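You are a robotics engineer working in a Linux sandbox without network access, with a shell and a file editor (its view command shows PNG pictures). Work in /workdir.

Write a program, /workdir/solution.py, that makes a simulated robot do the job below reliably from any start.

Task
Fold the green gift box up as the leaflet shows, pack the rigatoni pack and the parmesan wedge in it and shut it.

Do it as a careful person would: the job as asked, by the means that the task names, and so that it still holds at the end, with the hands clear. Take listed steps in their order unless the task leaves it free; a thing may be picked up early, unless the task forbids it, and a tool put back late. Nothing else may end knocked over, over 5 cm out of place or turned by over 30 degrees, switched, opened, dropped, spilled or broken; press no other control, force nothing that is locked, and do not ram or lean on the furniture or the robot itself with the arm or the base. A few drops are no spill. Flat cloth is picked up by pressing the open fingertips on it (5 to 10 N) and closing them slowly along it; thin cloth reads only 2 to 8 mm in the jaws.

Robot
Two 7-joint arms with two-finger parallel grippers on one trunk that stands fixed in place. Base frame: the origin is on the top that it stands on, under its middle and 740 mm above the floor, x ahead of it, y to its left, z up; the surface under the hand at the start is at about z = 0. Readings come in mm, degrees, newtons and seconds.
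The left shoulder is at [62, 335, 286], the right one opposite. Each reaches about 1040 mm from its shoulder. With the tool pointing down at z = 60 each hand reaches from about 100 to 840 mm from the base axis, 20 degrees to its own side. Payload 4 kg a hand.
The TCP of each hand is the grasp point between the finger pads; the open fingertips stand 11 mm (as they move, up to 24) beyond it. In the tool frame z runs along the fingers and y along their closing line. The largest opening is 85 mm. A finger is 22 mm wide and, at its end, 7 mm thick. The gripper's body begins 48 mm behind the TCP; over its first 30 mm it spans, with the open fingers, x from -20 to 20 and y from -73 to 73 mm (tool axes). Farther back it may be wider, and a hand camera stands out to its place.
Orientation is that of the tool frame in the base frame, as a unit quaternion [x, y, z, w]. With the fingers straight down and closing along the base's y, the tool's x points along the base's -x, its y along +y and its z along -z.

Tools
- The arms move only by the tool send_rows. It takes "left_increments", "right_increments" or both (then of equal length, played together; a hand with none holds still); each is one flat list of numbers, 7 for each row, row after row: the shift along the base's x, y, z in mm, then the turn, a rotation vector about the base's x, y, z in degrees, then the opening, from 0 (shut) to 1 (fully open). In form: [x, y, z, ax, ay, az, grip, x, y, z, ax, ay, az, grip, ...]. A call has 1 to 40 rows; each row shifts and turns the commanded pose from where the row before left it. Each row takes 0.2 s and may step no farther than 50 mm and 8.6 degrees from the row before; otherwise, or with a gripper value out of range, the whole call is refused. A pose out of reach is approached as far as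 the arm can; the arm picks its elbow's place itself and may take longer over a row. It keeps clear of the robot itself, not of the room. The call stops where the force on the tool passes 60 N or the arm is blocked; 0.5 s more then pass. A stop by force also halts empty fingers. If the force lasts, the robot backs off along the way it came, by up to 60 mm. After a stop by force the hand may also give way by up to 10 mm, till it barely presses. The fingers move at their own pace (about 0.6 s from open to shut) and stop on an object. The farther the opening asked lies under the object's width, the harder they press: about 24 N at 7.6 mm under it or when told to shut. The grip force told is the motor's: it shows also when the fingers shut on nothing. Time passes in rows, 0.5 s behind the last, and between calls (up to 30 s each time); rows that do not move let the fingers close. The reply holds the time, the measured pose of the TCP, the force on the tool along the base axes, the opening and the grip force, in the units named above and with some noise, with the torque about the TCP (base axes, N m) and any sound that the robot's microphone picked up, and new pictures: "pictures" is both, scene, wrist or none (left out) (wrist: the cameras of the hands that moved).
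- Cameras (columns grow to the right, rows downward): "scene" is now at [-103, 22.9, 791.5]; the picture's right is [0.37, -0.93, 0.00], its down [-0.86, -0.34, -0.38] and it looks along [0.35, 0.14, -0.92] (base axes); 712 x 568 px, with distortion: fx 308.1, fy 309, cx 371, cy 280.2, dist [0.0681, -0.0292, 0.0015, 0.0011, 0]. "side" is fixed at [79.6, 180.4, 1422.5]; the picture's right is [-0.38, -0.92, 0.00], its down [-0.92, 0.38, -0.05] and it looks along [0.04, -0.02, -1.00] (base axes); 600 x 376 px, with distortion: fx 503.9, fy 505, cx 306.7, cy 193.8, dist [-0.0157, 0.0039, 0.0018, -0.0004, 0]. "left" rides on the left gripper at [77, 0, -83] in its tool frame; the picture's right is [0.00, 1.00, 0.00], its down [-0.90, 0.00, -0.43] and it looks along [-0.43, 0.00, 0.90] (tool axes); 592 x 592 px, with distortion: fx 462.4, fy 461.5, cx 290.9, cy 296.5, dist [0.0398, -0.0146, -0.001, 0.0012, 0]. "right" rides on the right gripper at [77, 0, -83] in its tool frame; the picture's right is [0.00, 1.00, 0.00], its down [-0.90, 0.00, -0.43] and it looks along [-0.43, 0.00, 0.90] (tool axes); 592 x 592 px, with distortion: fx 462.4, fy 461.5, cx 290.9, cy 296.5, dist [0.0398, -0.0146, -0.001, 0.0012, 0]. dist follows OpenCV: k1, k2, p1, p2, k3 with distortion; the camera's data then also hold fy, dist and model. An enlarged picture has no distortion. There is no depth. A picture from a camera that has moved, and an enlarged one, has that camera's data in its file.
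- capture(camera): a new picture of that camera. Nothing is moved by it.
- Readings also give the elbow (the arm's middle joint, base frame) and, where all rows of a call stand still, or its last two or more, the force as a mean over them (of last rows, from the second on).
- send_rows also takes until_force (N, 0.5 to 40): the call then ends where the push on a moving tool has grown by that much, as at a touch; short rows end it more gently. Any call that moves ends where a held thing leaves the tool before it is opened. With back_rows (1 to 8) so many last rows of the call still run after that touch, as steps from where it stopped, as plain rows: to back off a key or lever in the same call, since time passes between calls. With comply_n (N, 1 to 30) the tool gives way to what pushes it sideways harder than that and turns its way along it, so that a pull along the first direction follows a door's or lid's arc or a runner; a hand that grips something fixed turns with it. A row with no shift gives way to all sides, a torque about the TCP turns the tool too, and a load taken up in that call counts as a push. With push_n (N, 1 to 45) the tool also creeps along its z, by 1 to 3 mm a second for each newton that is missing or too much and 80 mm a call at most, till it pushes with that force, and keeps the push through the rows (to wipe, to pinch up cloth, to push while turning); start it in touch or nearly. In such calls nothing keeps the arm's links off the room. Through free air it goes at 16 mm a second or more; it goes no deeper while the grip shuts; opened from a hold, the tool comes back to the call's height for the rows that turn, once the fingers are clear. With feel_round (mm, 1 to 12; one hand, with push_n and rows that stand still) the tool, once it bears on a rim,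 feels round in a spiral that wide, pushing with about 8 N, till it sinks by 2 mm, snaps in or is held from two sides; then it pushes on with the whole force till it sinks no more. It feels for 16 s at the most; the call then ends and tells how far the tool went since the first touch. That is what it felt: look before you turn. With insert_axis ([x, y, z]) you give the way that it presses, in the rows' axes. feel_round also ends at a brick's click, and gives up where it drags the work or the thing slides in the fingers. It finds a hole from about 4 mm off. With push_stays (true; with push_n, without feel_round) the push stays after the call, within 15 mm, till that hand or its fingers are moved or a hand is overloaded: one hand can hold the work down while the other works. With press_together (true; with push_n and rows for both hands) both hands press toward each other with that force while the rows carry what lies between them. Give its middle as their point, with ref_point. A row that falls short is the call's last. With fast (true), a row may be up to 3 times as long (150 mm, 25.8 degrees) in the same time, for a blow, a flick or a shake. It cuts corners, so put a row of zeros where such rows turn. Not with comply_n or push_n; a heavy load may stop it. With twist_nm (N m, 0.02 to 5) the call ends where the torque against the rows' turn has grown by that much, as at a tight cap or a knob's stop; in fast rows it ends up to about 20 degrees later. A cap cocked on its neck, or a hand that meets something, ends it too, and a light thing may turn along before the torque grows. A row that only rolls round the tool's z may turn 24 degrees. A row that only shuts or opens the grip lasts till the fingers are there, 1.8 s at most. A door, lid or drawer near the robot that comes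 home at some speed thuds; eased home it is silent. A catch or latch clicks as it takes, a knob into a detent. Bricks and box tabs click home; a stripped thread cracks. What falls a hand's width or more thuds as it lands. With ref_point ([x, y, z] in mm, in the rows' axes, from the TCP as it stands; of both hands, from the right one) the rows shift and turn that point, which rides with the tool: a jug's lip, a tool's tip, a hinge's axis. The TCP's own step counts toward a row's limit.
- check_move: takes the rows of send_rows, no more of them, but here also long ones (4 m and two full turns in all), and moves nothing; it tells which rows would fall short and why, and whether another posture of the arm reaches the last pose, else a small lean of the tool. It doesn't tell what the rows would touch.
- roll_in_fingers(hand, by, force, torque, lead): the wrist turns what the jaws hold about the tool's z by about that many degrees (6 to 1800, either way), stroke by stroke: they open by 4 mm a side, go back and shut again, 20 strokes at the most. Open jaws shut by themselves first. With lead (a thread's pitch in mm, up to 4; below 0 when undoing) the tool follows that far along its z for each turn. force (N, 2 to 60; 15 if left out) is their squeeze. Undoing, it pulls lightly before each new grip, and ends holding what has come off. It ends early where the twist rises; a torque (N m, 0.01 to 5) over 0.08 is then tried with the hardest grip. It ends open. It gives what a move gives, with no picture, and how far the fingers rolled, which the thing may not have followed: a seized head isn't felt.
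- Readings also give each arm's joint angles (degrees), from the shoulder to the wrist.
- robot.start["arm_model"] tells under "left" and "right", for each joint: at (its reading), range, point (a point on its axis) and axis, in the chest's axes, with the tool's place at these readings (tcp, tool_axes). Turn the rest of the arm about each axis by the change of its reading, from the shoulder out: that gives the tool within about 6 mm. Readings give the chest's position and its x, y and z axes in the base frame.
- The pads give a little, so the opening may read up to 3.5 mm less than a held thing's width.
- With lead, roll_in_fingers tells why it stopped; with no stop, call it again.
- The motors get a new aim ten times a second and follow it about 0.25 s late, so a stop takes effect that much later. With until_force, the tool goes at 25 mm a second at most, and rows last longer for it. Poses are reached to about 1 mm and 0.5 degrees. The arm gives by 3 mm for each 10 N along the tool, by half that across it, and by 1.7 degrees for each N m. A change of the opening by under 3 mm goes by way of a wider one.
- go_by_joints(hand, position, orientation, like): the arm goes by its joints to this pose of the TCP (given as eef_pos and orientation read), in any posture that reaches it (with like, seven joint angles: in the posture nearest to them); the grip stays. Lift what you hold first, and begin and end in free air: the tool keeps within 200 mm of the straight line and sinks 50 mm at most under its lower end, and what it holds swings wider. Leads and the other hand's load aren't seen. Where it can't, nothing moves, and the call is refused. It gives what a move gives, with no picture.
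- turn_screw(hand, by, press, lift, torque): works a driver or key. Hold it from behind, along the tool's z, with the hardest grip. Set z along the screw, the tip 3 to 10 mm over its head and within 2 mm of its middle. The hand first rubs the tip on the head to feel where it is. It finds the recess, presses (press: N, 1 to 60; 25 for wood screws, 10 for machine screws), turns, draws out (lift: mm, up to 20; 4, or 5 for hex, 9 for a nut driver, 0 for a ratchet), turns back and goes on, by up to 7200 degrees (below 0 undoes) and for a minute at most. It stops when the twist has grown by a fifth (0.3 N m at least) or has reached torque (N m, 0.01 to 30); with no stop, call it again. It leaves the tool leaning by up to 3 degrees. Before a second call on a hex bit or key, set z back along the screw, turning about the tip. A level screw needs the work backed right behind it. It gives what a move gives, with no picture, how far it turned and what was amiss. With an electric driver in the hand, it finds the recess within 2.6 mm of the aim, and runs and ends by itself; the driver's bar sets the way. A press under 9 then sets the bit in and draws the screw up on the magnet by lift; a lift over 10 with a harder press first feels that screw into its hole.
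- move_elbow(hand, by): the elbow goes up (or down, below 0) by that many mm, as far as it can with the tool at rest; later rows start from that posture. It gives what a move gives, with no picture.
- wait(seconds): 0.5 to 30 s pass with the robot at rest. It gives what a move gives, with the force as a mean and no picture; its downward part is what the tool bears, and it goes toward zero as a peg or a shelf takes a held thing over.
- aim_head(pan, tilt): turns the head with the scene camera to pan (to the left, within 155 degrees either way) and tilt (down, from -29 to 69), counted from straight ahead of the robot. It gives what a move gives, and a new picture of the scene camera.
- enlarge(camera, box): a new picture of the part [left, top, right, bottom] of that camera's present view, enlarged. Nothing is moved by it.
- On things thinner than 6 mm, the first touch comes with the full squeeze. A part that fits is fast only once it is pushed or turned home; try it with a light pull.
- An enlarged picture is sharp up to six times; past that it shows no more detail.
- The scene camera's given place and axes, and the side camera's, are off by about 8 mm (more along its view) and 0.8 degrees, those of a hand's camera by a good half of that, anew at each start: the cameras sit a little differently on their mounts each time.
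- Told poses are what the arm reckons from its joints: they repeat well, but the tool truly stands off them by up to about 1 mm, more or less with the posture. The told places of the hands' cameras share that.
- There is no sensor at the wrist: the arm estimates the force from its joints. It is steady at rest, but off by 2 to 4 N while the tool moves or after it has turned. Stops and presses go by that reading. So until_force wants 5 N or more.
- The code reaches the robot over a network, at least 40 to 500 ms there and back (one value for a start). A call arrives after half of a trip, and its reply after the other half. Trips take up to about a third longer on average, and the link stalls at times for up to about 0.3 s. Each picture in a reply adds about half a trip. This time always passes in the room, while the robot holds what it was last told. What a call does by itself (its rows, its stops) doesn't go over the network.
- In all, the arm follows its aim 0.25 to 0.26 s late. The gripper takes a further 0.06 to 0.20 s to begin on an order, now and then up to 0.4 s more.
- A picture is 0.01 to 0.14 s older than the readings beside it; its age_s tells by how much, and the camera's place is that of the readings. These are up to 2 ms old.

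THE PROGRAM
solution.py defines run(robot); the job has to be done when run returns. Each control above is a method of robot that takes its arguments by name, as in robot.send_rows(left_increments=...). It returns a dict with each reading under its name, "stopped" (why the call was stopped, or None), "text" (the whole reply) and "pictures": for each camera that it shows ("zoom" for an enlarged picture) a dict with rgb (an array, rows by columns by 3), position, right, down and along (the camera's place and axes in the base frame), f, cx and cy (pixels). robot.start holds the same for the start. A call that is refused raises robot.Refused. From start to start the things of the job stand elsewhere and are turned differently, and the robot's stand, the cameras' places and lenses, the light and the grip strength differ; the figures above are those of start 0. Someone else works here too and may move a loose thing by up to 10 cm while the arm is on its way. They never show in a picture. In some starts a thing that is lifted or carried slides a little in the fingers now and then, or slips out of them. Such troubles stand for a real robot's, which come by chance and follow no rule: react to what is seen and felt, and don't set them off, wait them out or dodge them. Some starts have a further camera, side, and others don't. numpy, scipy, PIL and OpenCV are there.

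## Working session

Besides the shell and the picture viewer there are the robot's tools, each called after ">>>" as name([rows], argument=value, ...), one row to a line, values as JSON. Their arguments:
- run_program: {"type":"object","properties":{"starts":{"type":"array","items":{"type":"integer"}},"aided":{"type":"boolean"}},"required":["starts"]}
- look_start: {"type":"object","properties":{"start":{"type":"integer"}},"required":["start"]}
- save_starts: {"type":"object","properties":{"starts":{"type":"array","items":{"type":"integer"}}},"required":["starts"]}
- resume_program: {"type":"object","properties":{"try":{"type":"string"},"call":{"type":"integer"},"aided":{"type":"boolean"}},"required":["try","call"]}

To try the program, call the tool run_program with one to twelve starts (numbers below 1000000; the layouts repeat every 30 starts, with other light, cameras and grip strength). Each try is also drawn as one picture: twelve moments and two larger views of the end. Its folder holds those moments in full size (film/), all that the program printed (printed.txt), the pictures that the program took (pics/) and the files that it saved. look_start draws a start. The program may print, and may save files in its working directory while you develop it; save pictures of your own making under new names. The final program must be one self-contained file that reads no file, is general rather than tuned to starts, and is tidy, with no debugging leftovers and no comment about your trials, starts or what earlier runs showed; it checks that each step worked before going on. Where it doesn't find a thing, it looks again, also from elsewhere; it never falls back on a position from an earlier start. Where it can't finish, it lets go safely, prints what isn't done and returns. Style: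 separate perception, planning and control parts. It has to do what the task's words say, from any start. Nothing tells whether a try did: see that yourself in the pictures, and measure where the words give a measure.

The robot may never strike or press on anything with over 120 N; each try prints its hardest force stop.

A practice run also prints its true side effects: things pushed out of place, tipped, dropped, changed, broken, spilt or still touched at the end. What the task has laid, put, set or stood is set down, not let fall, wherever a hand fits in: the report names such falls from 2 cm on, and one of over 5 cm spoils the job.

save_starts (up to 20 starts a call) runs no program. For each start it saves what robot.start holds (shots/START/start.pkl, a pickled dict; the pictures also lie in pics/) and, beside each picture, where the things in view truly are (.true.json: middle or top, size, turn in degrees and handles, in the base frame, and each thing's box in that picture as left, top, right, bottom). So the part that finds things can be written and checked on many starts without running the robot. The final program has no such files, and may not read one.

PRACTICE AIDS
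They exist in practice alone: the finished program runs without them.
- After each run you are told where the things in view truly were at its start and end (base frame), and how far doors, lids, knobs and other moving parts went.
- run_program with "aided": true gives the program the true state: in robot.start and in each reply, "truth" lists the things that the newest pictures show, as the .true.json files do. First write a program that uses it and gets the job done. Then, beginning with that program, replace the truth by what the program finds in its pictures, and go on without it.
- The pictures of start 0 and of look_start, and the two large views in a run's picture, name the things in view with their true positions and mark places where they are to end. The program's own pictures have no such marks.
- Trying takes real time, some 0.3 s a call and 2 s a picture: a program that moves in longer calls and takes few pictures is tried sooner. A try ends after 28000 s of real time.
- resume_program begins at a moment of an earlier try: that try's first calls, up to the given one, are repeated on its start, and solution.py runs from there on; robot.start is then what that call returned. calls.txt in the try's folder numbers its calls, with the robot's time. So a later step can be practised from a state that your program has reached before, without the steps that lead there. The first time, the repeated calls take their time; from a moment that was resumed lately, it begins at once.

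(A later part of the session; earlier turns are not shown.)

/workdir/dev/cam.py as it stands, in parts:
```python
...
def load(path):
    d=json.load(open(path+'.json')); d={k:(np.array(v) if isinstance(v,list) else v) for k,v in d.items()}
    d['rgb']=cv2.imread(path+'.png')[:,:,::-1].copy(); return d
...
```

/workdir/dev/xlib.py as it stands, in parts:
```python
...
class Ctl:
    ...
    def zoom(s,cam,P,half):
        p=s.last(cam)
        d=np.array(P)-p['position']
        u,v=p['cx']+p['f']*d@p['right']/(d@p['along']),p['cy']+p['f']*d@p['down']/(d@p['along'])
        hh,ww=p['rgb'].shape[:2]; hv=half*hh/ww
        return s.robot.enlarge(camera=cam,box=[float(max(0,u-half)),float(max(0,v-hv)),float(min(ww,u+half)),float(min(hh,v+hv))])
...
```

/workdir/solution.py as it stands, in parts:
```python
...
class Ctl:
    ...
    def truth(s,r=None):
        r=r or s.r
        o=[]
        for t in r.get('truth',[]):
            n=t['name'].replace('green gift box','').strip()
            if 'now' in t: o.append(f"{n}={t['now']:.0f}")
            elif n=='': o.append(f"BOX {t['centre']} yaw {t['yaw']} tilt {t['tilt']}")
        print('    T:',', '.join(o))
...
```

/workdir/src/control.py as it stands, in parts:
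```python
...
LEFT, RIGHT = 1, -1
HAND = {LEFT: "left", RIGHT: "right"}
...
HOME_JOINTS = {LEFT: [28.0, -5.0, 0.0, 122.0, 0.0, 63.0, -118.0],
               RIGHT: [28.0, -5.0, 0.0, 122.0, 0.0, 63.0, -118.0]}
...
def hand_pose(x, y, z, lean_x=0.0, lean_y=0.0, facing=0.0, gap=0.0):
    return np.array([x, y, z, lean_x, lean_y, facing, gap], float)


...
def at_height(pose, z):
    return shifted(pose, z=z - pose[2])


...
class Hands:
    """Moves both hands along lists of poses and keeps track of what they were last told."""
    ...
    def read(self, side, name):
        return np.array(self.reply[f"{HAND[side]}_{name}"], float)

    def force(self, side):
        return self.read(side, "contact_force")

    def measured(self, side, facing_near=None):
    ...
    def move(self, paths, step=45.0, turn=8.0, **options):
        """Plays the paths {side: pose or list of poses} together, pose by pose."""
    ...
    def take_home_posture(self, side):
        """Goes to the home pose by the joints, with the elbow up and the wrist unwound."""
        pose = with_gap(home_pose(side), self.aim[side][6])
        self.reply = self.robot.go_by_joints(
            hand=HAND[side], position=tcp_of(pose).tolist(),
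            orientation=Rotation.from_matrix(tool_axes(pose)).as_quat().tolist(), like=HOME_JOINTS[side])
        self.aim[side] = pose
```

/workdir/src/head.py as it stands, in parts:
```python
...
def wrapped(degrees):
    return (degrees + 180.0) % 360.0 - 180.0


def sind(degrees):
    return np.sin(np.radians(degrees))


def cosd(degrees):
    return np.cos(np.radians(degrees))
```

```bash
cd /workdir; ls; echo ----; cat src/head.py; cat src/control.py
```

```text
dev
pics
runs
shots
solution.py
src
start0
----
"""Folds the green gift box as its leaflet shows, packs the rigatoni and the parmesan and shuts it."""
import cv2
import numpy as np
from scipy.spatial.transform import Rotation


def wrapped(degrees):
    return (degrees + 180.0) % 360.0 - 180.0


def sind(degrees):
    return np.sin(np.radians(degrees))


def cosd(degrees):
    return np.cos(np.radians(degrees))
# ---------------------------------------------------------------------------------------------
# Control: hand poses, rows, touch
# ---------------------------------------------------------------------------------------------
# A hand pose is the vector [x, y, z, lean_x, lean_y, facing, gap]: the middle between the ends of
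# the fingers, the degrees by which the wrist leans toward +x and +y, the heading of the hand's
# camera (counted on without wrapping, so that the wrist never turns through its stop) and the
# opening in mm.
LEFT, RIGHT = 1, -1
HAND = {LEFT: "left", RIGHT: "right"}
FULL_GAP = 85.0
HALF_PAD = 11.0
HOME_JOINTS = {LEFT: [28.0, -5.0, 0.0, 122.0, 0.0, 63.0, -118.0],
               RIGHT: [28.0, -5.0, 0.0, 122.0, 0.0, 63.0, -118.0]}


class Trouble(Exception):
    """A step that did not work out."""


def finger_reach(gap):
    """How far the ends of the fingers stand beyond the TCP."""
    return np.sqrt(57.15 ** 2 - (gap / 2 - 5.3) ** 2) - 33.2


def tool_axes(pose):
    lean = Rotation.from_rotvec([-pose[4], pose[3], 0.0], degrees=True)
    return (lean * Rotation.from_euler("z", pose[5], degrees=True)).as_matrix() @ np.diag([1.0, -1.0, -1.0])


def tcp_of(pose):
    return pose[:3] - tool_axes(pose)[:, 2] * finger_reach(pose[6])


def hand_pose(x, y, z, lean_x=0.0, lean_y=0.0, facing=0.0, gap=0.0):
    return np.array([x, y, z, lean_x, lean_y, facing, gap], float)


def shifted(pose, x=0.0, y=0.0, z=0.0):
    return pose + hand_pose(x, y, z)


def at_height(pose, z):
    return shifted(pose, z=z - pose[2])


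def with_gap(pose, gap):
    return np.append(pose[:6], gap)


def home_pose(side):
    return hand_pose(290.0, side * 215.0, 215.0, facing=side * 90.0, gap=FULL_GAP)


class Hands:
    """Moves both hands along lists of poses and keeps track of what they were last told."""

    def __init__(self, robot):
        self.robot = robot
        self.reply = robot.start
        self.aim = {side: self.measured(side, side * 90.0) for side in HAND}

    def read(self, side, name):
        return np.array(self.reply[f"{HAND[side]}_{name}"], float)

    def force(self, side):
        return self.read(side, "contact_force")

    def measured(self, side, facing_near=None):
        axes = Rotation.from_quat(self.read(side, "orientation")).as_matrix()
        gap = float(np.clip(self.read(side, "grip_width"), 0.0, FULL_GAP))
        back = -axes[:, 2]
        lean = back[:2] / max(np.hypot(*back[:2]), 1e-9) * np.degrees(np.arccos(np.clip(back[2], -1, 1)))
        camera = Rotation.from_rotvec([lean[1], -lean[0], 0.0], degrees=True).apply(axes[:, 0])
        near = self.aim[side][5] if facing_near is None else facing_near
        facing = near + wrapped(np.degrees(np.arctan2(camera[1], camera[0])) - near)
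        return hand_pose(*(self.read(side, "eef_pos") + axes[:, 2] * finger_reach(gap)), *lean, facing, gap)

    def move(self, paths, step=45.0, turn=8.0, **options):
        """Plays the paths {side: pose or list of poses} together, pose by pose."""
        paths = {side: np.atleast_2d(path) for side, path in paths.items()}
        poses = {side: [self.aim[side]] for side in paths}
        for i in range(max(len(path) for path in paths.values())):
            legs = {side: (poses[side][-1], path[min(i, len(path) - 1)]) for side, path in paths.items()}
            count = max(self._rows_needed(a, b, step, turn) for a, b in legs.values())
            for side, (a, b) in legs.items():
                poses[side] += [a + (b - a) * k / count for k in range(1, count + 1)]
        total = len(next(iter(poses.values()))) - 1
        for first in range(0, total, 40):
            parts = {side: line[first:first + 41] for side, line in poses.items()}
            rows = {f"{HAND[side]}_increments": self._rows(part) for side, part in parts.items()}
            self.reply = self.robot.send_rows(**rows, **options)
            for side, part in parts.items():
                self.aim[side] = part[-1]
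            notes = [line for line in self.reply["text"].splitlines() if "out of reach" in line]
            if self.reply["stopped"] or notes:
                for side in parts:
                    self.aim[side] = with_gap(self.measured(side), self.aim[side][6])
                raise Trouble(self.reply["stopped"] or notes[0])

    @staticmethod
    def _rows_needed(a, b, step, turn):
        angle = np.hypot(*(b - a)[3:5]) + abs(b[5] - a[5])
        way = np.linalg.norm((b - a)[:3]) + 0.42 * np.hypot(*(b - a)[3:5]) + 0.2 * abs(b[6] - a[6])
        return max(1, int(np.ceil(way / step - 1e-6)), int(np.ceil(angle / turn - 1e-6)))

    @staticmethod
    def _rows(poses):
        rows = []
        for a, b in zip(poses, poses[1:]):
            turn = Rotation.from_matrix(tool_axes(b) @ tool_axes(a).T).as_rotvec(degrees=True)
            rows += [*(tcp_of(b) - tcp_of(a)), *turn, np.clip(b[6] / FULL_GAP, 0.0, 1.0)]
        return [round(float(value), 4) for value in rows]

    def wait(self, seconds):
        self.reply = self.robot.wait(seconds=float(seconds))

    def take_home_posture(self, side):
        """Goes to the home pose by the joints, with the elbow up and the wrist unwound."""
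        pose = with_gap(home_pose(side), self.aim[side][6])
        self.reply = self.robot.go_by_joints(
            hand=HAND[side], position=tcp_of(pose).tolist(),
            orientation=Rotation.from_matrix(tool_axes(pose)).as_quat().tolist(), like=HOME_JOINTS[side])
        self.aim[side] = pose
```

```bash
cd /workdir; cat dev/xlib.py; echo -----; cat dev/cam.py; echo -----; cat dev/kin.py; echo ----; cat dev/mk.sh dev/last.sh; ls shots/4 shots/4/pics
```

```text
import time, json
import numpy as np
from scipy.spatial.transform import Rotation as Rot
np.set_printoptions(precision=1, suppress=True, linewidth=200)
A = lambda *a: np.array(a, float)
def unit(v):
    v=np.asarray(v,float); return v/np.linalg.norm(v)
def rot(axis,deg): return Rot.from_rotvec(unit(axis)*np.radians(deg)).as_matrix()
def tool(z,x):
    z=unit(z); x=np.asarray(x,float); x=unit(x-z*(x@z)); return np.column_stack([x,np.cross(z,x),z])
DOWN=tool([0,0,-1],[-1,0,0])
H=('left','right')
class Ctl:
    def __init__(s,robot):
        s.robot=robot; s.r=robot.start; s.cmd={}; s.g={}
        for h in H:
            s.sync(h); s.g[h]=min(1,s.r[h+'_grip_width']/85)
    def pose(s,h): return np.array(s.r[h+'_eef_pos']),Rot.from_quat(s.r[h+'_orientation']).as_matrix()
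    def sync(s,h): s.cmd[h]=s.pose(h)
    def F(s,h): return np.array(s.r[h+'_contact_force'])
    def rows(s,paths,step=40,turn=7.5):
        n=max(len(p) for p in paths.values())
        cur={h:(s.cmd[h][0],s.cmd[h][1],s.g[h]) for h in paths}
        out={h:[] for h in paths}
        for i in range(n):
            tg={}
            k=1
            for h,p in paths.items():
                w=p[min(i,len(p)-1)]
                P=cur[h][0] if w[0] is None else np.asarray(w[0],float); R=cur[h][1] if len(w)<2 or w[1] is None else w[1]; g=cur[h][2] if len(w)<3 or w[2] is None else w[2]
                rv=Rot.from_matrix(R@cur[h][1].T).as_rotvec(degrees=True)
                tg[h]=(P,R,g,P-cur[h][0],rv)
                k=max(k,int(np.ceil(np.linalg.norm(P-cur[h][0])/step)),int(np.ceil(np.linalg.norm(rv)/turn)))
            for h,(P,R,g,d,rv) in tg.items():
                out[h]+=[[*(d/k),*(rv/k),g]]*k
                cur[h]=(P,R,g)
        return out,cur
    def move(s,step=40,turn=7.5,left=None,right=None,**kw):
        paths={h:(p if isinstance(p,list) else [p]) for h,p in (('left',left),('right',right)) if p is not None}
        out,cur=s.rows(paths,step,turn)
        n=len(next(iter(out.values())))
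        pics=kw.pop('pictures',None)
        for a in range(0,n,40):
            k=dict(kw)
            if pics and a+40>=n: k['pictures']=pics
            s.r=s.robot.send_rows(**{h+'_increments':[round(float(x),4) for r in o[a:a+40] for x in r] for h,o in out.items()},**k)
            if s.r['stopped']: break
        for h in paths:
            s.cmd[h]=cur[h][:2]; s.g[h]=cur[h][2]
            if s.r['stopped'] or 'push_n' in kw: s.sync(h)
        if s.r['stopped']: print('   STOPPED',s.r['stopped'])
        return s.r
    def joints(s,h,p,R,like=None):
        k={} if like is None else {'like':[float(x) for x in like]}
        s.r=s.robot.go_by_joints(hand=h,position=[float(x) for x in p],orientation=[float(x) for x in Rot.from_matrix(R).as_quat()],**k)
        s.cmd[h]=(np.asarray(p,float),R)
    def show(s,tag='',hs=H):
        o=f'{tag} t={s.r["time"]}'
        for h in hs:
            p,R=s.pose(h)
            e=np.linalg.norm(Rot.from_matrix(R@s.cmd[h][1].T).as_rotvec(degrees=True))
            o+=f' | {h[0]} p={p} err={p-s.cmd[h][0]} {e:.1f}d F={s.F(h)} w={s.r[h+"_grip_width"]} q={np.round(s.r[h+"_joint angles"]).astype(int)}'
        print(o)
        ex=[l for l in s.r['text'].split('\n') if not l.startswith(('time','left_','right_','chest','head pan','left joints allow','right joints allow'))]
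        if ex: print('    ',ex)
    def truth(s,r=None):
        r=r or s.r
        o=[]
        for t in r.get('truth',[]):
            n=t['name'].replace('green gift box','').strip()
            if 'now' in t: o.append(f"{n}={t['now']:.0f}")
            elif n=='': o.append(f"BOX {t['centre']} yaw {t['yaw']} tilt {t['tilt']}")
        print('    T:',', '.join(o))
    def zoom(s,cam,P,half):
        p=s.last(cam)
        d=np.array(P)-p['position']
        u,v=p['cx']+p['f']*d@p['right']/(d@p['along']),p['cy']+p['f']*d@p['down']/(d@p['along'])
        hh,ww=p['rgb'].shape[:2]; hv=half*hh/ww
        return s.robot.enlarge(camera=cam,box=[float(max(0,u-half)),float(max(0,v-hv)),float(min(ww,u+half)),float(min(hh,v+hv))])
    def last(s,cam):
        if cam=='scene' and getattr(s,'scene',None) is not None: return s.scene
        return s.robot.capture(camera=cam)['pictures'][cam]
    def head(s,pan,tilt):
        s.r=s.robot.aim_head(pan=pan,tilt=tilt); s.scene=s.r['pictures']['scene']
    def ang(s,name):
        for t in s.r.get('truth',[]):
            if t['name']=='green gift box '+name: return t.get('now')
    def box(s):
        for t in s.r.get('truth',[]):
            if t['name']=='green gift box': return t['centre'],t['yaw'],t['tilt']
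TIP=23.7
def tip(p,R,g=None): return (np.asarray(p,float)-R[:,2]*TIP,R,g)
def arc(a,L,ov=15,sq=2.0,t=1.5):
    """(out, up) of the finger's leading bottom edge from the hinge, flap at angle a"""
    s,c=np.sin(np.radians(a)),np.cos(np.radians(a))
    if a<=60: r=L-sq; return r*c+t*s,r*s-t*c
    if a<=90:
        k=min(1,(a-60)/10); r=L-sq*(1-k)
        return r*c+t*s,r*s-t*c-ov*max(0,min(1,(a-66)/20))
    r=L-ov; return r*c+t*s,r*s-t*c
-----
import json,cv2,numpy as np
def load(path):
    d=json.load(open(path+'.json')); d={k:(np.array(v) if isinstance(v,list) else v) for k,v in d.items()}
    d['rgb']=cv2.imread(path+'.png')[:,:,::-1].copy(); return d
def project(p,P):
    d=np.asarray(P,float)-p['position']; z=d@p['along']; x=d@p['right']/z; y=d@p['down']/z
    if 'dist' in p:
        k1,k2,p1,p2,k3=p['dist']; r2=x*x+y*y; g=1+k1*r2+k2*r2*r2+k3*r2**3
        x,y=x*g+2*p1*x*y+p2*(r2+2*x*x),y*g+p1*(r2+2*y*y)+2*p2*x*y
    return np.stack([p['cx']+p['f']*x,p['cy']+p.get('fy',p['f'])*y],-1)
def ortho(p,x0,x1,y0,y1,z,res):
    X,Y=np.meshgrid(np.arange(x1,x0,-res),np.arange(y1,y0,-res),indexing='ij')
    uv=project(p,np.stack([X,Y,np.full_like(X,z,dtype=float)],-1).astype(float)).astype(np.float32)
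    return cv2.remap(p['rgb'],uv[...,0],uv[...,1],cv2.INTER_CUBIC)
-----
import pickle,numpy as np
from scipy.spatial.transform import Rotation as Rot
S=pickle.load(open('/workdir/shots/4/start.pkl','rb'))
AM=S['arm_model']; CH=np.array(S['chest position'])
def rod(a,t):
    K=np.array([[0,-a[2],a[1]],[a[2],0,-a[0]],[-a[1],a[0],0]]); return np.eye(3)+np.sin(t)*K+(1-np.cos(t))*K@K
def fk(h,q):
    m=AM[h]; R=np.eye(3); t=np.zeros(3); P=[];Ax=[]
    for a,p,at,x in zip(m['axis'],m['point'],m['at'],q):
        a=np.array(a)/np.linalg.norm(a); p=np.array(p)+CH
        P.append(R@p+t); Ax.append(R@a)
        r=rod(a,np.radians(x-at)); t=t+R@(p-r@p); R=R@r
    return R@(np.array(m['tcp'])+CH)+t, R@np.array(m['tool_axes']).T, np.array(P), np.array(Ax)
def ik(h,q,p,R,n=30,up=0.0):
    q=np.array(q,float); lo,hi=np.array(AM[h]['range']).T
    for i in range(n):
        tp,tR,P,Ax=fk(h,q)
        e=np.r_[(p-tp)/300,Rot.from_matrix(R@tR.T).as_rotvec()]
        if np.linalg.norm(e)<1e-4 and (not up or i>n-3): break
        J=np.vstack([np.cross(Ax,tp-P).T/300,Ax.T])
        w=np.ones(7)
        for _ in range(3):
            Jp=(w[:,None]*J.T)@np.linalg.inv(J@(w[:,None]*J.T)+1e-5*np.eye(6))
            dq=Jp@e
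            if up: z=np.zeros(7); z[2]=-np.radians(q[2])*up; dq+=(np.eye(7)-Jp@J)@z
            dq*=min(1,0.3/max(np.abs(dq).max(),1e-9))
            qn=q+np.degrees(dq); bad=((qn<lo)|(qn>hi))&(w>0.5)
            if not bad.any(): break
            w[bad]=1e-6
        q=np.clip(qn,lo,hi)
    tp,tR,P,Ax=fk(h,q)
    return q,np.linalg.norm(p-tp),np.degrees(np.linalg.norm(Rot.from_matrix(R@tR.T).as_rotvec())),P
----
#!/bin/bash
cat /workdir/dev/xlib.py - > /workdir/solution.py
#!/bin/bash
cd /workdir; d=$(ls -d runs/* | tail -1); echo $d; date; head -c ${1:-6000} $d/printed.txt
shots/4:
pics
start.pkl

shots/4/pics:
000_left.json
000_left.png
000_left.true.json
000_right.json
000_right.png
000_right.true.json
000_scene.json
000_scene.png
000_scene.true.json
000_side.json
000_side.png
000_side.true.json
```

View /workdir/start0/pics/000_scene.png

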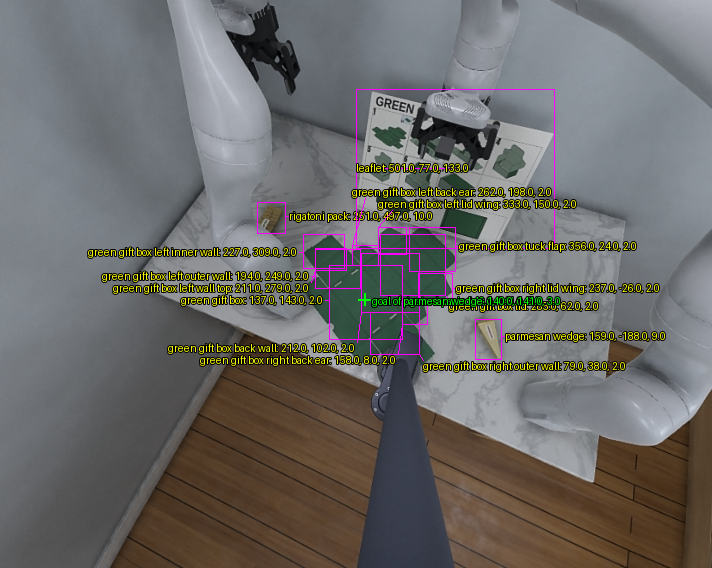

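```bash
cd /workdir; ls runs; ls runs/*/pics | head -60; ls pics; python3 - <<'E'
import json,glob
for n in range(30):
    T={}
    for f in glob.glob(f'shots/{n}/pics/*.true.json'):
        d=json.load(open(f))
        d=d if isinstance(d,list) else d.get('things',d)
        for t in d: T[t['name']]=t
    s=f'{n:2d} '
    for k in ['green gift box','rigatoni pack','parmesan wedge','leaflet']:
        t=T.get(k)
        s+= f"| {k[:5]} {t['centre'][0]:.0f},{t['centre'][1]:.0f} y{t['yaw']:.0f} " if t else '| - '
    print(s)
E
```

```text
003_start4
004_start4
005_start4
006_start4
007_start4
008_start4
009_start4
runs/003_start4/pics:
000_left.json
000_left.png
000_right.json
000_right.png
000_scene.json
000_scene.png
000_side.json
000_side.png
001_scene.json
001_scene.png
002_left.json
002_left.png
002_right.json
002_right.png
002_scene.json
002_scene.png
003_scene.json
003_scene.png
004_zoom.json
004_zoom.png
005_zoom.json
005_zoom.png
006_zoom.json
006_zoom.png
007_zoom.json
007_zoom.png
008_zoom.json
008_zoom.png
009_zoom.json
009_zoom.png

runs/004_start4/pics:
000_left.json
000_left.png
000_right.json
000_right.png
000_scene.json
000_scene.png
000_side.json
000_side.png
001_scene.json
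001_scene.png
003_right.json
003_right.png
006_right.json
006_right.png
008_left.json
008_left.png
009_left.json
009_left.png

runs/005_start4/pics:
000_left.json
000_left.png
000_right.json
000_right.png
000_scene.json
000_scene.png
000_side.json
 0 | green 137,143 y-119 | rigat 251,497 y-178 | parme 159,-188 y-145 | leafl 501,77 y-87 
 1 | green 120,131 y-100 | rigat 305,305 y-30 | parme 346,-131 y-43 | leafl 506,148 y-88 
 2 | green 78,164 y-68 | rigat 286,429 y54 | parme 264,-80 y-147 | leafl 501,176 y-90 
 3 | green 109,151 y-95 | rigat 300,367 y-123 | parme 379,-241 y117 | leafl 502,109 y-87 
 4 | green 136,-31 y-90 | rigat 317,268 y-164 | parme 370,-218 y100 | leafl 521,35 y-88 
 5 | green 108,-162 y-76 | rigat 198,126 y94 | parme 285,-415 y-40 | leafl 503,-150 y-83 
 6 | green 67,163 y-122 | rigat 323,267 y166 | parme 299,-153 y-101 | leafl 512,99 y-87 
 7 | green 80,157 y-91 | rigat 180,429 y73 | parme 362,-162 y-107 | leafl 519,221 y-91 
 8 | green 38,162 y-101 | rigat 193,416 y119 | parme 143,-113 y-157 | leafl 466,205 y-88 
 9 | green 107,-149 y-86 | rigat 154,175 y-40 | parme 382,-307 y172 | leafl 508,30 y-93 
10 | green 47,159 y-85 | rigat 186,439 y18 | parme 281,-80 y-31 | leafl 473,143 y-88 
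11 | green 126,158 y-62 | rigat 398,475 y-42 | parme 177,-127 y35 | leafl 504,92 y-98 
12 | green 128,131 y-108 | rigat 298,370 y-100 | parme 367,-130 y98 | leafl 505,181 y-89 
13 | green 123,89 y-87 | rigat 312,318 y-93 | parme 240,-366 y-131 | leafl 504,54 y-88 
14 | green 102,167 y-126 | rigat 324,333 y-68 | parme 221,-122 y177 | leafl 506,81 y-83 
15 | green 145,161 y-125 | rigat 391,250 y-79 | parme 159,-95 y110 | leafl 511,-94 y-92 
16 | green 136,-46 y-97 | rigat 283,262 y167 | parme 338,-267 y-98 | leafl 531,18 y-89 
17 | green 103,-149 y-84 | rigat 184,210 y-173 | parme 286,-342 y-35 | leafl 507,0 y-85 
18 | green 110,-117 y-88 | rigat 177,226 y-142 | parme 292,-472 y-169 | leafl 519,-194 y-92 
19 | green 141,154 y-115 | rigat 230,464 y98 | parme 148,-103 y-172 | leafl 530,205 y-89 
20 | green 35,166 y-63 | rigat 206,456 y115 | parme 304,-52 y-62 | leafl 472,250 y-89 
21 | green 152,156 y-59 | rigat 409,495 y40 | parme 381,-88 y97 | leafl 527,166 y-91 
22 | green 135,137 y-108 | rigat 195,451 y-147 | parme 144,-143 y147 | leafl 533,152 y-90 
23 | green 62,170 y-74 | rigat 354,444 y5 | parme 312,-145 y-100 | leafl 520,135 y-91 
24 | green 48,167 y-58 | rigat 318,478 y77 | parme 306,-4 y88 | leafl 468,176 y-85 
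25 | green 118,-140 y-76 | rigat 265,148 y104 | parme 322,-323 y74 | leafl 515,-27 y-92 
26 | green 65,-173 y-86 | rigat 395,155 y17 | parme 262,-402 y26 | leafl 505,-201 y-85 
27 | green 152,-148 y-56 | rigat 256,202 y121 | parme 401,-357 y-98 | leafl 516,34 y-87 
28 | green 91,-164 y-76 | rigat 400,57 y-6 | parme 254,-401 y-39 | leafl 531,-246 y-89 
29 | green 100,176 y-82 | rigat 367,356 y12 | parme 275,-83 y1 | leafl 516,63 y-88 
```

```bash
cd /workdir; ls -la pics; ls dev; python3 -c "
from PIL import Image
import glob
for f in sorted(glob.glob('runs/003_start4/pics/*zoom.png')): print(f, Image.open(f).size)"; cat shots/4/pics/000_scene.true.json | head -c 2500
```

```text
total 8
drwxr-xr-x 2 agent agent 4096 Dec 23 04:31 .
drwxr-xr-x 8 agent agent 4096 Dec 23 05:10 ..
cam.py
geo.py
kin.py
last.sh
m.png
m2.png
mk.sh
mont.py
ov0.png
ov1.png
ov2.png
ov3.png
ov4.png
overview.py
t1.py
t2.py
t3.py
xlib.py
runs/003_start4/pics/004_zoom.png (712, 571)
runs/003_start4/pics/005_zoom.png (712, 571)
runs/003_start4/pics/006_zoom.png (712, 571)
runs/003_start4/pics/007_zoom.png (712, 571)
runs/003_start4/pics/008_zoom.png (712, 571)
runs/003_start4/pics/009_zoom.png (712, 571)
{"time_s": 0.0, "things": [{"name": "green gift box", "centre": [136.0, -31.0, 2.0], "size": [176.0, 108.0, 3.0], "yaw": -90.0, "tilt": 0, "foot_top_z": [0.0, 3.0], "box": [357, 303, 428, 348]}, {"name": "rigatoni pack", "centre": [317.0, 268.0, 10.0], "size": [110.0, 54.0, 19.0], "yaw": -164.0, "tilt": 0, "foot_top_z": [0.0, 19.0], "box": [277, 237, 302, 275]}, {"name": "green gift box inside", "top": [140.0, -31.0, 3.0], "size": [132.0, 81.0], "yaw": -90.0}, {"name": "parmesan wedge", "centre": [370.0, -218.0, 9.0], "size": [94.0, 44.0, 18.0], "yaw": 100.0, "tilt": 0, "foot_top_z": [0.0, 18.0], "box":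 [444, 238, 480, 255]}, {"name": "leaflet", "centre": [521.0, 35.0, 133.0], "size": [420.0, 193.0, 265.0], "yaw": -88.0, "tilt": 0, "foot_top_z": [0.0, 265.0], "box": [293, 111, 466, 230]}, {"name": "green gift box left lid wing", "centre": [306.0, 70.0, 2.0], "handles": [[316.0, 93.0, 2.0]], "moves": "turns", "axis": [1.0, 0.0, 0.0], "pivot": [304.0, 47.0, 2.0], "now": 0.0, "shut_open": [90.0, 0.0], "box": [347, 251, 368, 281]}, {"name": "green gift box tuck flap", "centre": [386.0, -30.0, 2.0], "handles": [[406.0, -30.0, 2.0]], "moves": "turns", "axis": [0.0, -1.0, 0.0], "pivot": [358.0, -30.0, 2.0], "now": -0.0, "shut_open": [90.0, 0.0], "box": [369, 232, 420, 251]}, {"name": "green gift box left back ear", "centre": [220.0, 78.0, 2.0], "handles": [[216.0, 96.0, 2.0]], "moves": "turns", "axis": [1.0, 0.0, 0.0], "pivot": [222.0, 54.0, 2.0], "now": 0.0, "shut_open": [90.0, 0.0], "box": [343, 283, 363, 302]}, {"name": "green gift box right lid wing", "centre": [306.0, -131.0, 2.0], "handles": [[317.0, -153.0, 2.0]], "moves": "turns", "axis": [-1.0, 0.0, 0.0], "pivot": [304.0, -107.0, 2.0], "now": 0.0, "shut_open": [90.0, 0.0], "box": [422, 253, 441, 284]}, {"name": "green gift box lid", "centre": [306.0, -30.0, 2.0], "moves": "turns", "axis": [0.0, -1.0, 0.0], "pivot": [253.0, -31.0, 2.0], "now": -0.0, "shut_open": [90.0, 0.0], "box": [365, 249, 423, 284]}, {"name": "green gift box back wall", "centre": [222.0, -31.0, 2.0], "moves": "turns", "axis": [0.0, -1.0, 0.0], "pivot": [190.0, -31.0, 2.0], "now": -0.0, "shut_open": [90.0, 0.0], "box": [361, 282, 426, 307]}, {"name": "green gift box left inner wall", "centre": [136.0, 158.0, 2.0], "handles": [[136.0, 181.0, 2.0]], "moves": "turns", "axis": [1.0, 0.0, 0.0], "pivot": [136.0, 127.0, 2.0], "now": 0.0, "shut_open": [90.0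, 0.0], "box": [306, 303, 334, 342]}, {"name": "green gift box left wall top", "centre":
```

View /workdir/runs/003_start4/pics/004_zoom.png

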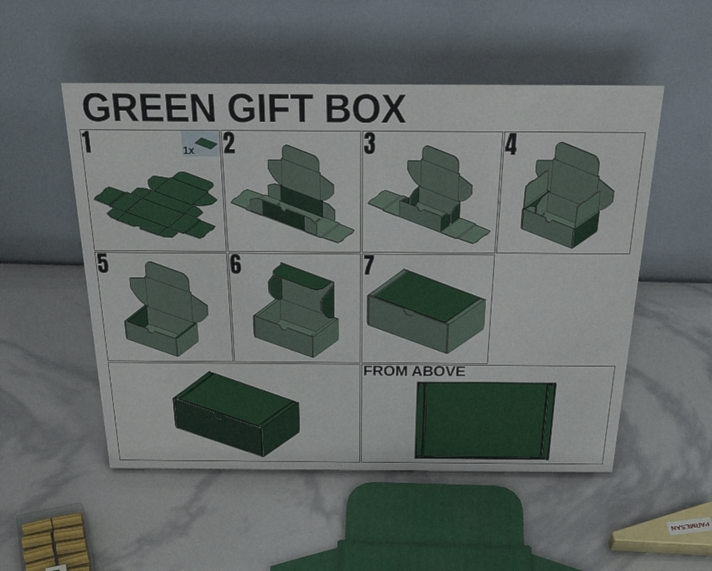

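```bash
cd /workdir; sed -i 's/self.aim = {side: self.measured(side, side \* 90.0) for side in HAND}/self.aim = {side: self.measured(side, side * -50.0) for side in HAND}/' src/control.py
python3 - <<'E'
import re
s=open('/workdir/src/control.py').read()
s=s.replace('''HOME_JOINTS = {LEFT: [28.0, -5.0, 0.0, 122.0, 0.0, 63.0, -118.0],
               RIGHT: [28.0, -5.0, 0.0, 122.0, 0.0, 63.0, -118.0]}''','HOME_JOINTS = [26.0, -1.0, 0.0, 124.0, 0.0, 57.0, -116.0]').replace('like=HOME_JOINTS[side]','like=HOME_JOINTS')
open('/workdir/src/control.py','w').write(s)
E
cat > src/model.py <<'E'
# ---------------------------------------------------------------------------------------------
# The box: panels, creases and where they stand
# ---------------------------------------------------------------------------------------------
# Box frame: the origin lies under the middle of the floor, u points to the lid, v to the left.
CARD = 3.0
HALF_DEPTH, HALF_WIDTH = 54.2, 88.2
WALL, LID, TUCK = 63.0, 104.6, 56.0
LID_HINGE = HALF_DEPTH + WALL
TUCK_HINGE = LID_HINGE + LID
EAR_HINGE, EAR = 85.0, 49.5
WING_HINGE, WING = 77.0, 55.0
STRIP = 6.8
INNER_HINGE = HALF_WIDTH + WALL + STRIP
INNER = 63.0


def _creases():
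    """{panel: (parent, a point on its crease, the way the flat panel points from there)}"""
    creases = {"front": ("floor", (-HALF_DEPTH, 0.0), (-1.0, 0.0)),
               "back": ("floor", (HALF_DEPTH, 0.0), (1.0, 0.0)),
               "lid": ("back", (LID_HINGE, 0.0), (1.0, 0.0)),
               "tuck": ("lid", (TUCK_HINGE, 0.0), (1.0, 0.0))}
    for side, name in HAND.items():
        for panel, parent, v in (("front ear", "front", EAR_HINGE), ("back ear", "back", EAR_HINGE),
                                 ("wing", "lid", WING_HINGE), ("outer", "floor", HALF_WIDTH),
                                 ("strip", f"{name} outer", HALF_WIDTH + WALL),
                                 ("inner", f"{name} strip", INNER_HINGE)):
            creases[f"{name} {panel}"] = (parent, (0.0, side * v), (0.0, float(side)))
    return creases


CREASES = _creases()


class Box:
    """Where the box stands and how far each crease is folded, in degrees."""

    def __init__(self, x, y, yaw, folds=None):
        self.x, self.y, self.yaw = float(x), float(y), float(yaw)
        self.folds = {panel: 0.0 for panel in CREASES} | (folds or {})

    def moved_to(self, x, y, yaw):
        return Box(x, y, yaw, self.folds)

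    def frames(self):
        """{panel: 4 x 4 matrix from the flat blank's coordinates to the base frame}"""
        floor = np.eye(4)
        floor[:3, :3] = Rotation.from_euler("z", self.yaw, degrees=True).as_matrix()
        floor[:2, 3] = self.x, self.y
        frames = {"floor": floor}
        for panel, (parent, point, way) in CREASES.items():
            turn = np.eye(4)
            turn[:3, :3] = cv2.Rodrigues(np.array([way[1], -way[0], 0.0]) * np.radians(self.folds[panel]))[0]
            pivot = np.array([*point, CARD / 2])
            turn[:3, 3] = pivot - turn[:3, :3] @ pivot
            frames[panel] = frames[parent] @ turn
        return frames

    def spot(self, panel, u, v, z=CARD / 2):
        """Where a point of the flat blank is now, in the box frame."""
        return (self.moved_to(0.0, 0.0, 0.0).frames()[panel] @ [u, v, z, 1.0])[:3]

    def pose(self, u, v, z, lean_u=0.0, lean_v=0.0, facing=0.0, gap=0.0):
        """A hand pose given in the box frame."""
        turn = np.array([[cosd(self.yaw), -sind(self.yaw)], [sind(self.yaw), cosd(self.yaw)]])
        return hand_pose(*(turn @ [u, v] + [self.x, self.y]), z, *(turn @ [lean_u, lean_v]), facing + self.yaw, gap)
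E
cat > dev/truth.py <<'E'


# ---- dev only
np.set_printoptions(precision=1, suppress=True, linewidth=200)
TN = {"front wall": "front", "back wall": "back", "lid": "lid", "tuck flap": "tuck"}
for _n in ("left", "right"):
    TN.update({f"{_n} front ear": f"{_n} front ear", f"{_n} back ear": f"{_n} back ear", f"{_n} lid wing": f"{_n} wing",
               f"{_n} outer wall": f"{_n} outer", f"{_n} wall top": f"{_n} strip", f"{_n} inner wall": f"{_n} inner"})
SHORT = {"front": "F", "back": "B", "lid": "L", "tuck": "T"}
for _n in ("left", "right"):
    SHORT.update({f"{_n} front ear": _n[0] + "Ef", f"{_n} back ear": _n[0] + "Eb", f"{_n} wing": _n[0] + "W",
                  f"{_n} outer": _n[0] + "O", f"{_n} strip": _n[0] + "S", f"{_n} inner": _n[0] + "I"})
PIV = {"front": (-HALF_DEPTH, 0), "back": (HALF_DEPTH, 0), "lid": (LID_HINGE, 0), "tuck": (TUCK_HINGE, 0)}
for _s, _n in HAND.items():
    PIV.update({f"{_n} outer": (0, _s * HALF_WIDTH), f"{_n} strip": (0, _s * (HALF_WIDTH + WALL)), f"{_n} inner": (0, _s * INNER_HINGE)})
KNOWN = {}


def true_things(reply):
    return {t["name"]: t for t in reply.get("truth", [])}


def true_box(reply):
    T = true_things(reply)
    folds = {TN[k[15:]]: t["now"] for k, t in T.items() if k[15:] in TN}
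    KNOWN.update(folds)
    b = T["green gift box"]
    box = Box(b["centre"][0], b["centre"][1], wrapped(b["yaw"] + 90), dict(KNOWN))
    P = [((0, 0), b["centre"][:2])]
    for k, t in T.items():
        n = TN.get(k[15:])
        if n in PIV: P.append((box.spot(n, *PIV[n])[:2], t["pivot"][:2]))
    a, w = np.array([p[0] for p in P], float), np.array([p[1] for p in P], float)
    if len(P) >= 4:
        a0, w0 = a - a.mean(0), w - w.mean(0)
        yaw = np.degrees(np.arctan2((a0[:, 0] * w0[:, 1] - a0[:, 1] * w0[:, 0]).sum(), (a0 * w0).sum()))
        c = w.mean(0) - np.array([[cosd(yaw), -sind(yaw)], [sind(yaw), cosd(yaw)]]) @ a.mean(0)
        box = box.moved_to(*c, yaw)
    box.tilt = b["tilt"]
    return box


def show(h, tag="", sides=(LEFT, RIGHT), q=False):
    o = f"{tag} t={h.reply['time']:.0f}"
    for s in sides:
        o += f" |{HAND[s][0]} e={(h.measured(s) - h.aim[s])[:3]} F={h.force(s).round().astype(int)} w={h.read(s, 'grip_width')}"
        if q: o += f" q={h.read(s, 'joint angles').round().astype(int)}"
    if "green gift box" in true_things(h.reply):
        b = true_box(h.reply)
        o += f" | {b.x:.1f},{b.y:.1f},{b.yaw:.1f},t{b.tilt} " + " ".join(f"{SHORT[k]}{v:.0f}" for k, v in b.folds.items() if abs(v) >= 1)
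    ex = [l for l in h.reply["text"].split("\n") if l and not l.startswith(("time", "left_", "right_", "chest", "head pan", "left joints allow", "right joints allow"))]
    print(o, *([ex] if ex else []))


def snap(h, half=130, at=None):
    p = h.robot.capture(camera="scene")["pictures"]["scene"] if not hasattr(h, "scene") else h.scene
    b = true_box(h.reply) if at is None else None
    d = np.array([b.x + 20, b.y, 50] if at is None else at) - p["position"]
    u, v = p["cx"] + p["f"] * (d @ p["right"]) / (d @ p["along"]), p["cy"] + p["f"] * (d @ p["down"]) / (d @ p["along"])
    return h.robot.enlarge(camera="scene", box=[float(u - half), float(v - half * .8), float(u + half), float(v + half * .8)])


def head(h, pan=0, tilt=64):
    h.reply = h.robot.aim_head(pan=pan, tilt=tilt)
    h.scene = h.reply["pictures"]["scene"]
E
cat > dev/mk.sh <<'E'
#!/bin/bash
cd /workdir; cat src/head.py src/control.py src/model.py src/plan.py dev/truth.py - > solution.py; python3 -c "import ast;ast.parse(open('solution.py').read())"
E
touch src/plan.py
dev/mk.sh <<'E'
def run(robot):
    h = Hands(robot)
    h.move({s: at_height(h.aim[s], 320) for s in HAND})
    for s in HAND: h.take_home_posture(s)
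    head(h); show(h, 'home', q=True)
    box = true_box(h.reply)
    foot = true_things(h.reply)['leaflet']['centre'][0] - 96.5
    # drag with the right hand
    H, P = RIGHT, LEFT
    hold = lambda b, z: b.pose(75, H * 45, z, facing=H * 90, gap=85)
    h.move({H: [hold(box, 60), hold(box, 10)]}); h.move({H: hold(box, -2)}, step=5); show(h, 'press', [H])
    goal = box.moved_to(foot - 278 - 25, 0, 0)
    h.move({H: hold(goal, -2)}, step=15); show(h, 'drag', [H], q=True)
    box = true_box(h.reply)
    # edge lift with the inner pad of the far finger
    def grip(out, up, gap=85, lean=3): return box.pose(TUCK_HINGE + out - gap / 2 * cosd(lean), P * 25, 1.5 + up + gap / 2 * sind(lean), lean_u=lean, facing=P * 90, gap=gap)
    def arc(a, L, sq): return (L - sq) * cosd(a) + 1.5 * sind(a), (L - sq) * sind(a) - 1.5 * cosd(a)
    h.move({P: [grip(TUCK + 5, 80), grip(TUCK + 5, 8)]}); show(h, 'above', q=True)
    h.move({P: [grip(TUCK + 5, -1.3), grip(TUCK - 2, -1.3)]}, step=4); show(h, 'squeeze')
    for a0 in (10, 40):
        h.move({P: [grip(*arc(a, TUCK, 2)) for a in (a0, a0 + 10, a0 + 20)]}); show(h, f'lift{a0+20}', [P])
    h.move({P: [grip(TUCK + 6, 50), grip(TUCK + 6, 6)]}); show(h, 'released', [P])
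    a = true_box(h.reply).folds['tuck']
    path = [grip(TUCK * cosd(t) + 1.5 - 1.5*sind(t)*0, TUCK * sind(t) - 14) for t in np.linspace(a, 88, 7)]
    h.move({P: path}); show(h, 'swept', [P])
    h.move({P: [grip(2, 25, 40, 0), grip(2, 13, 20, 0), grip(0, 13, 0, 0)]}, step=8); h.move({P: h.aim[P]}); show(h, 'pinched', [P])
    snap(h)
E
```

```text
(no output)
```

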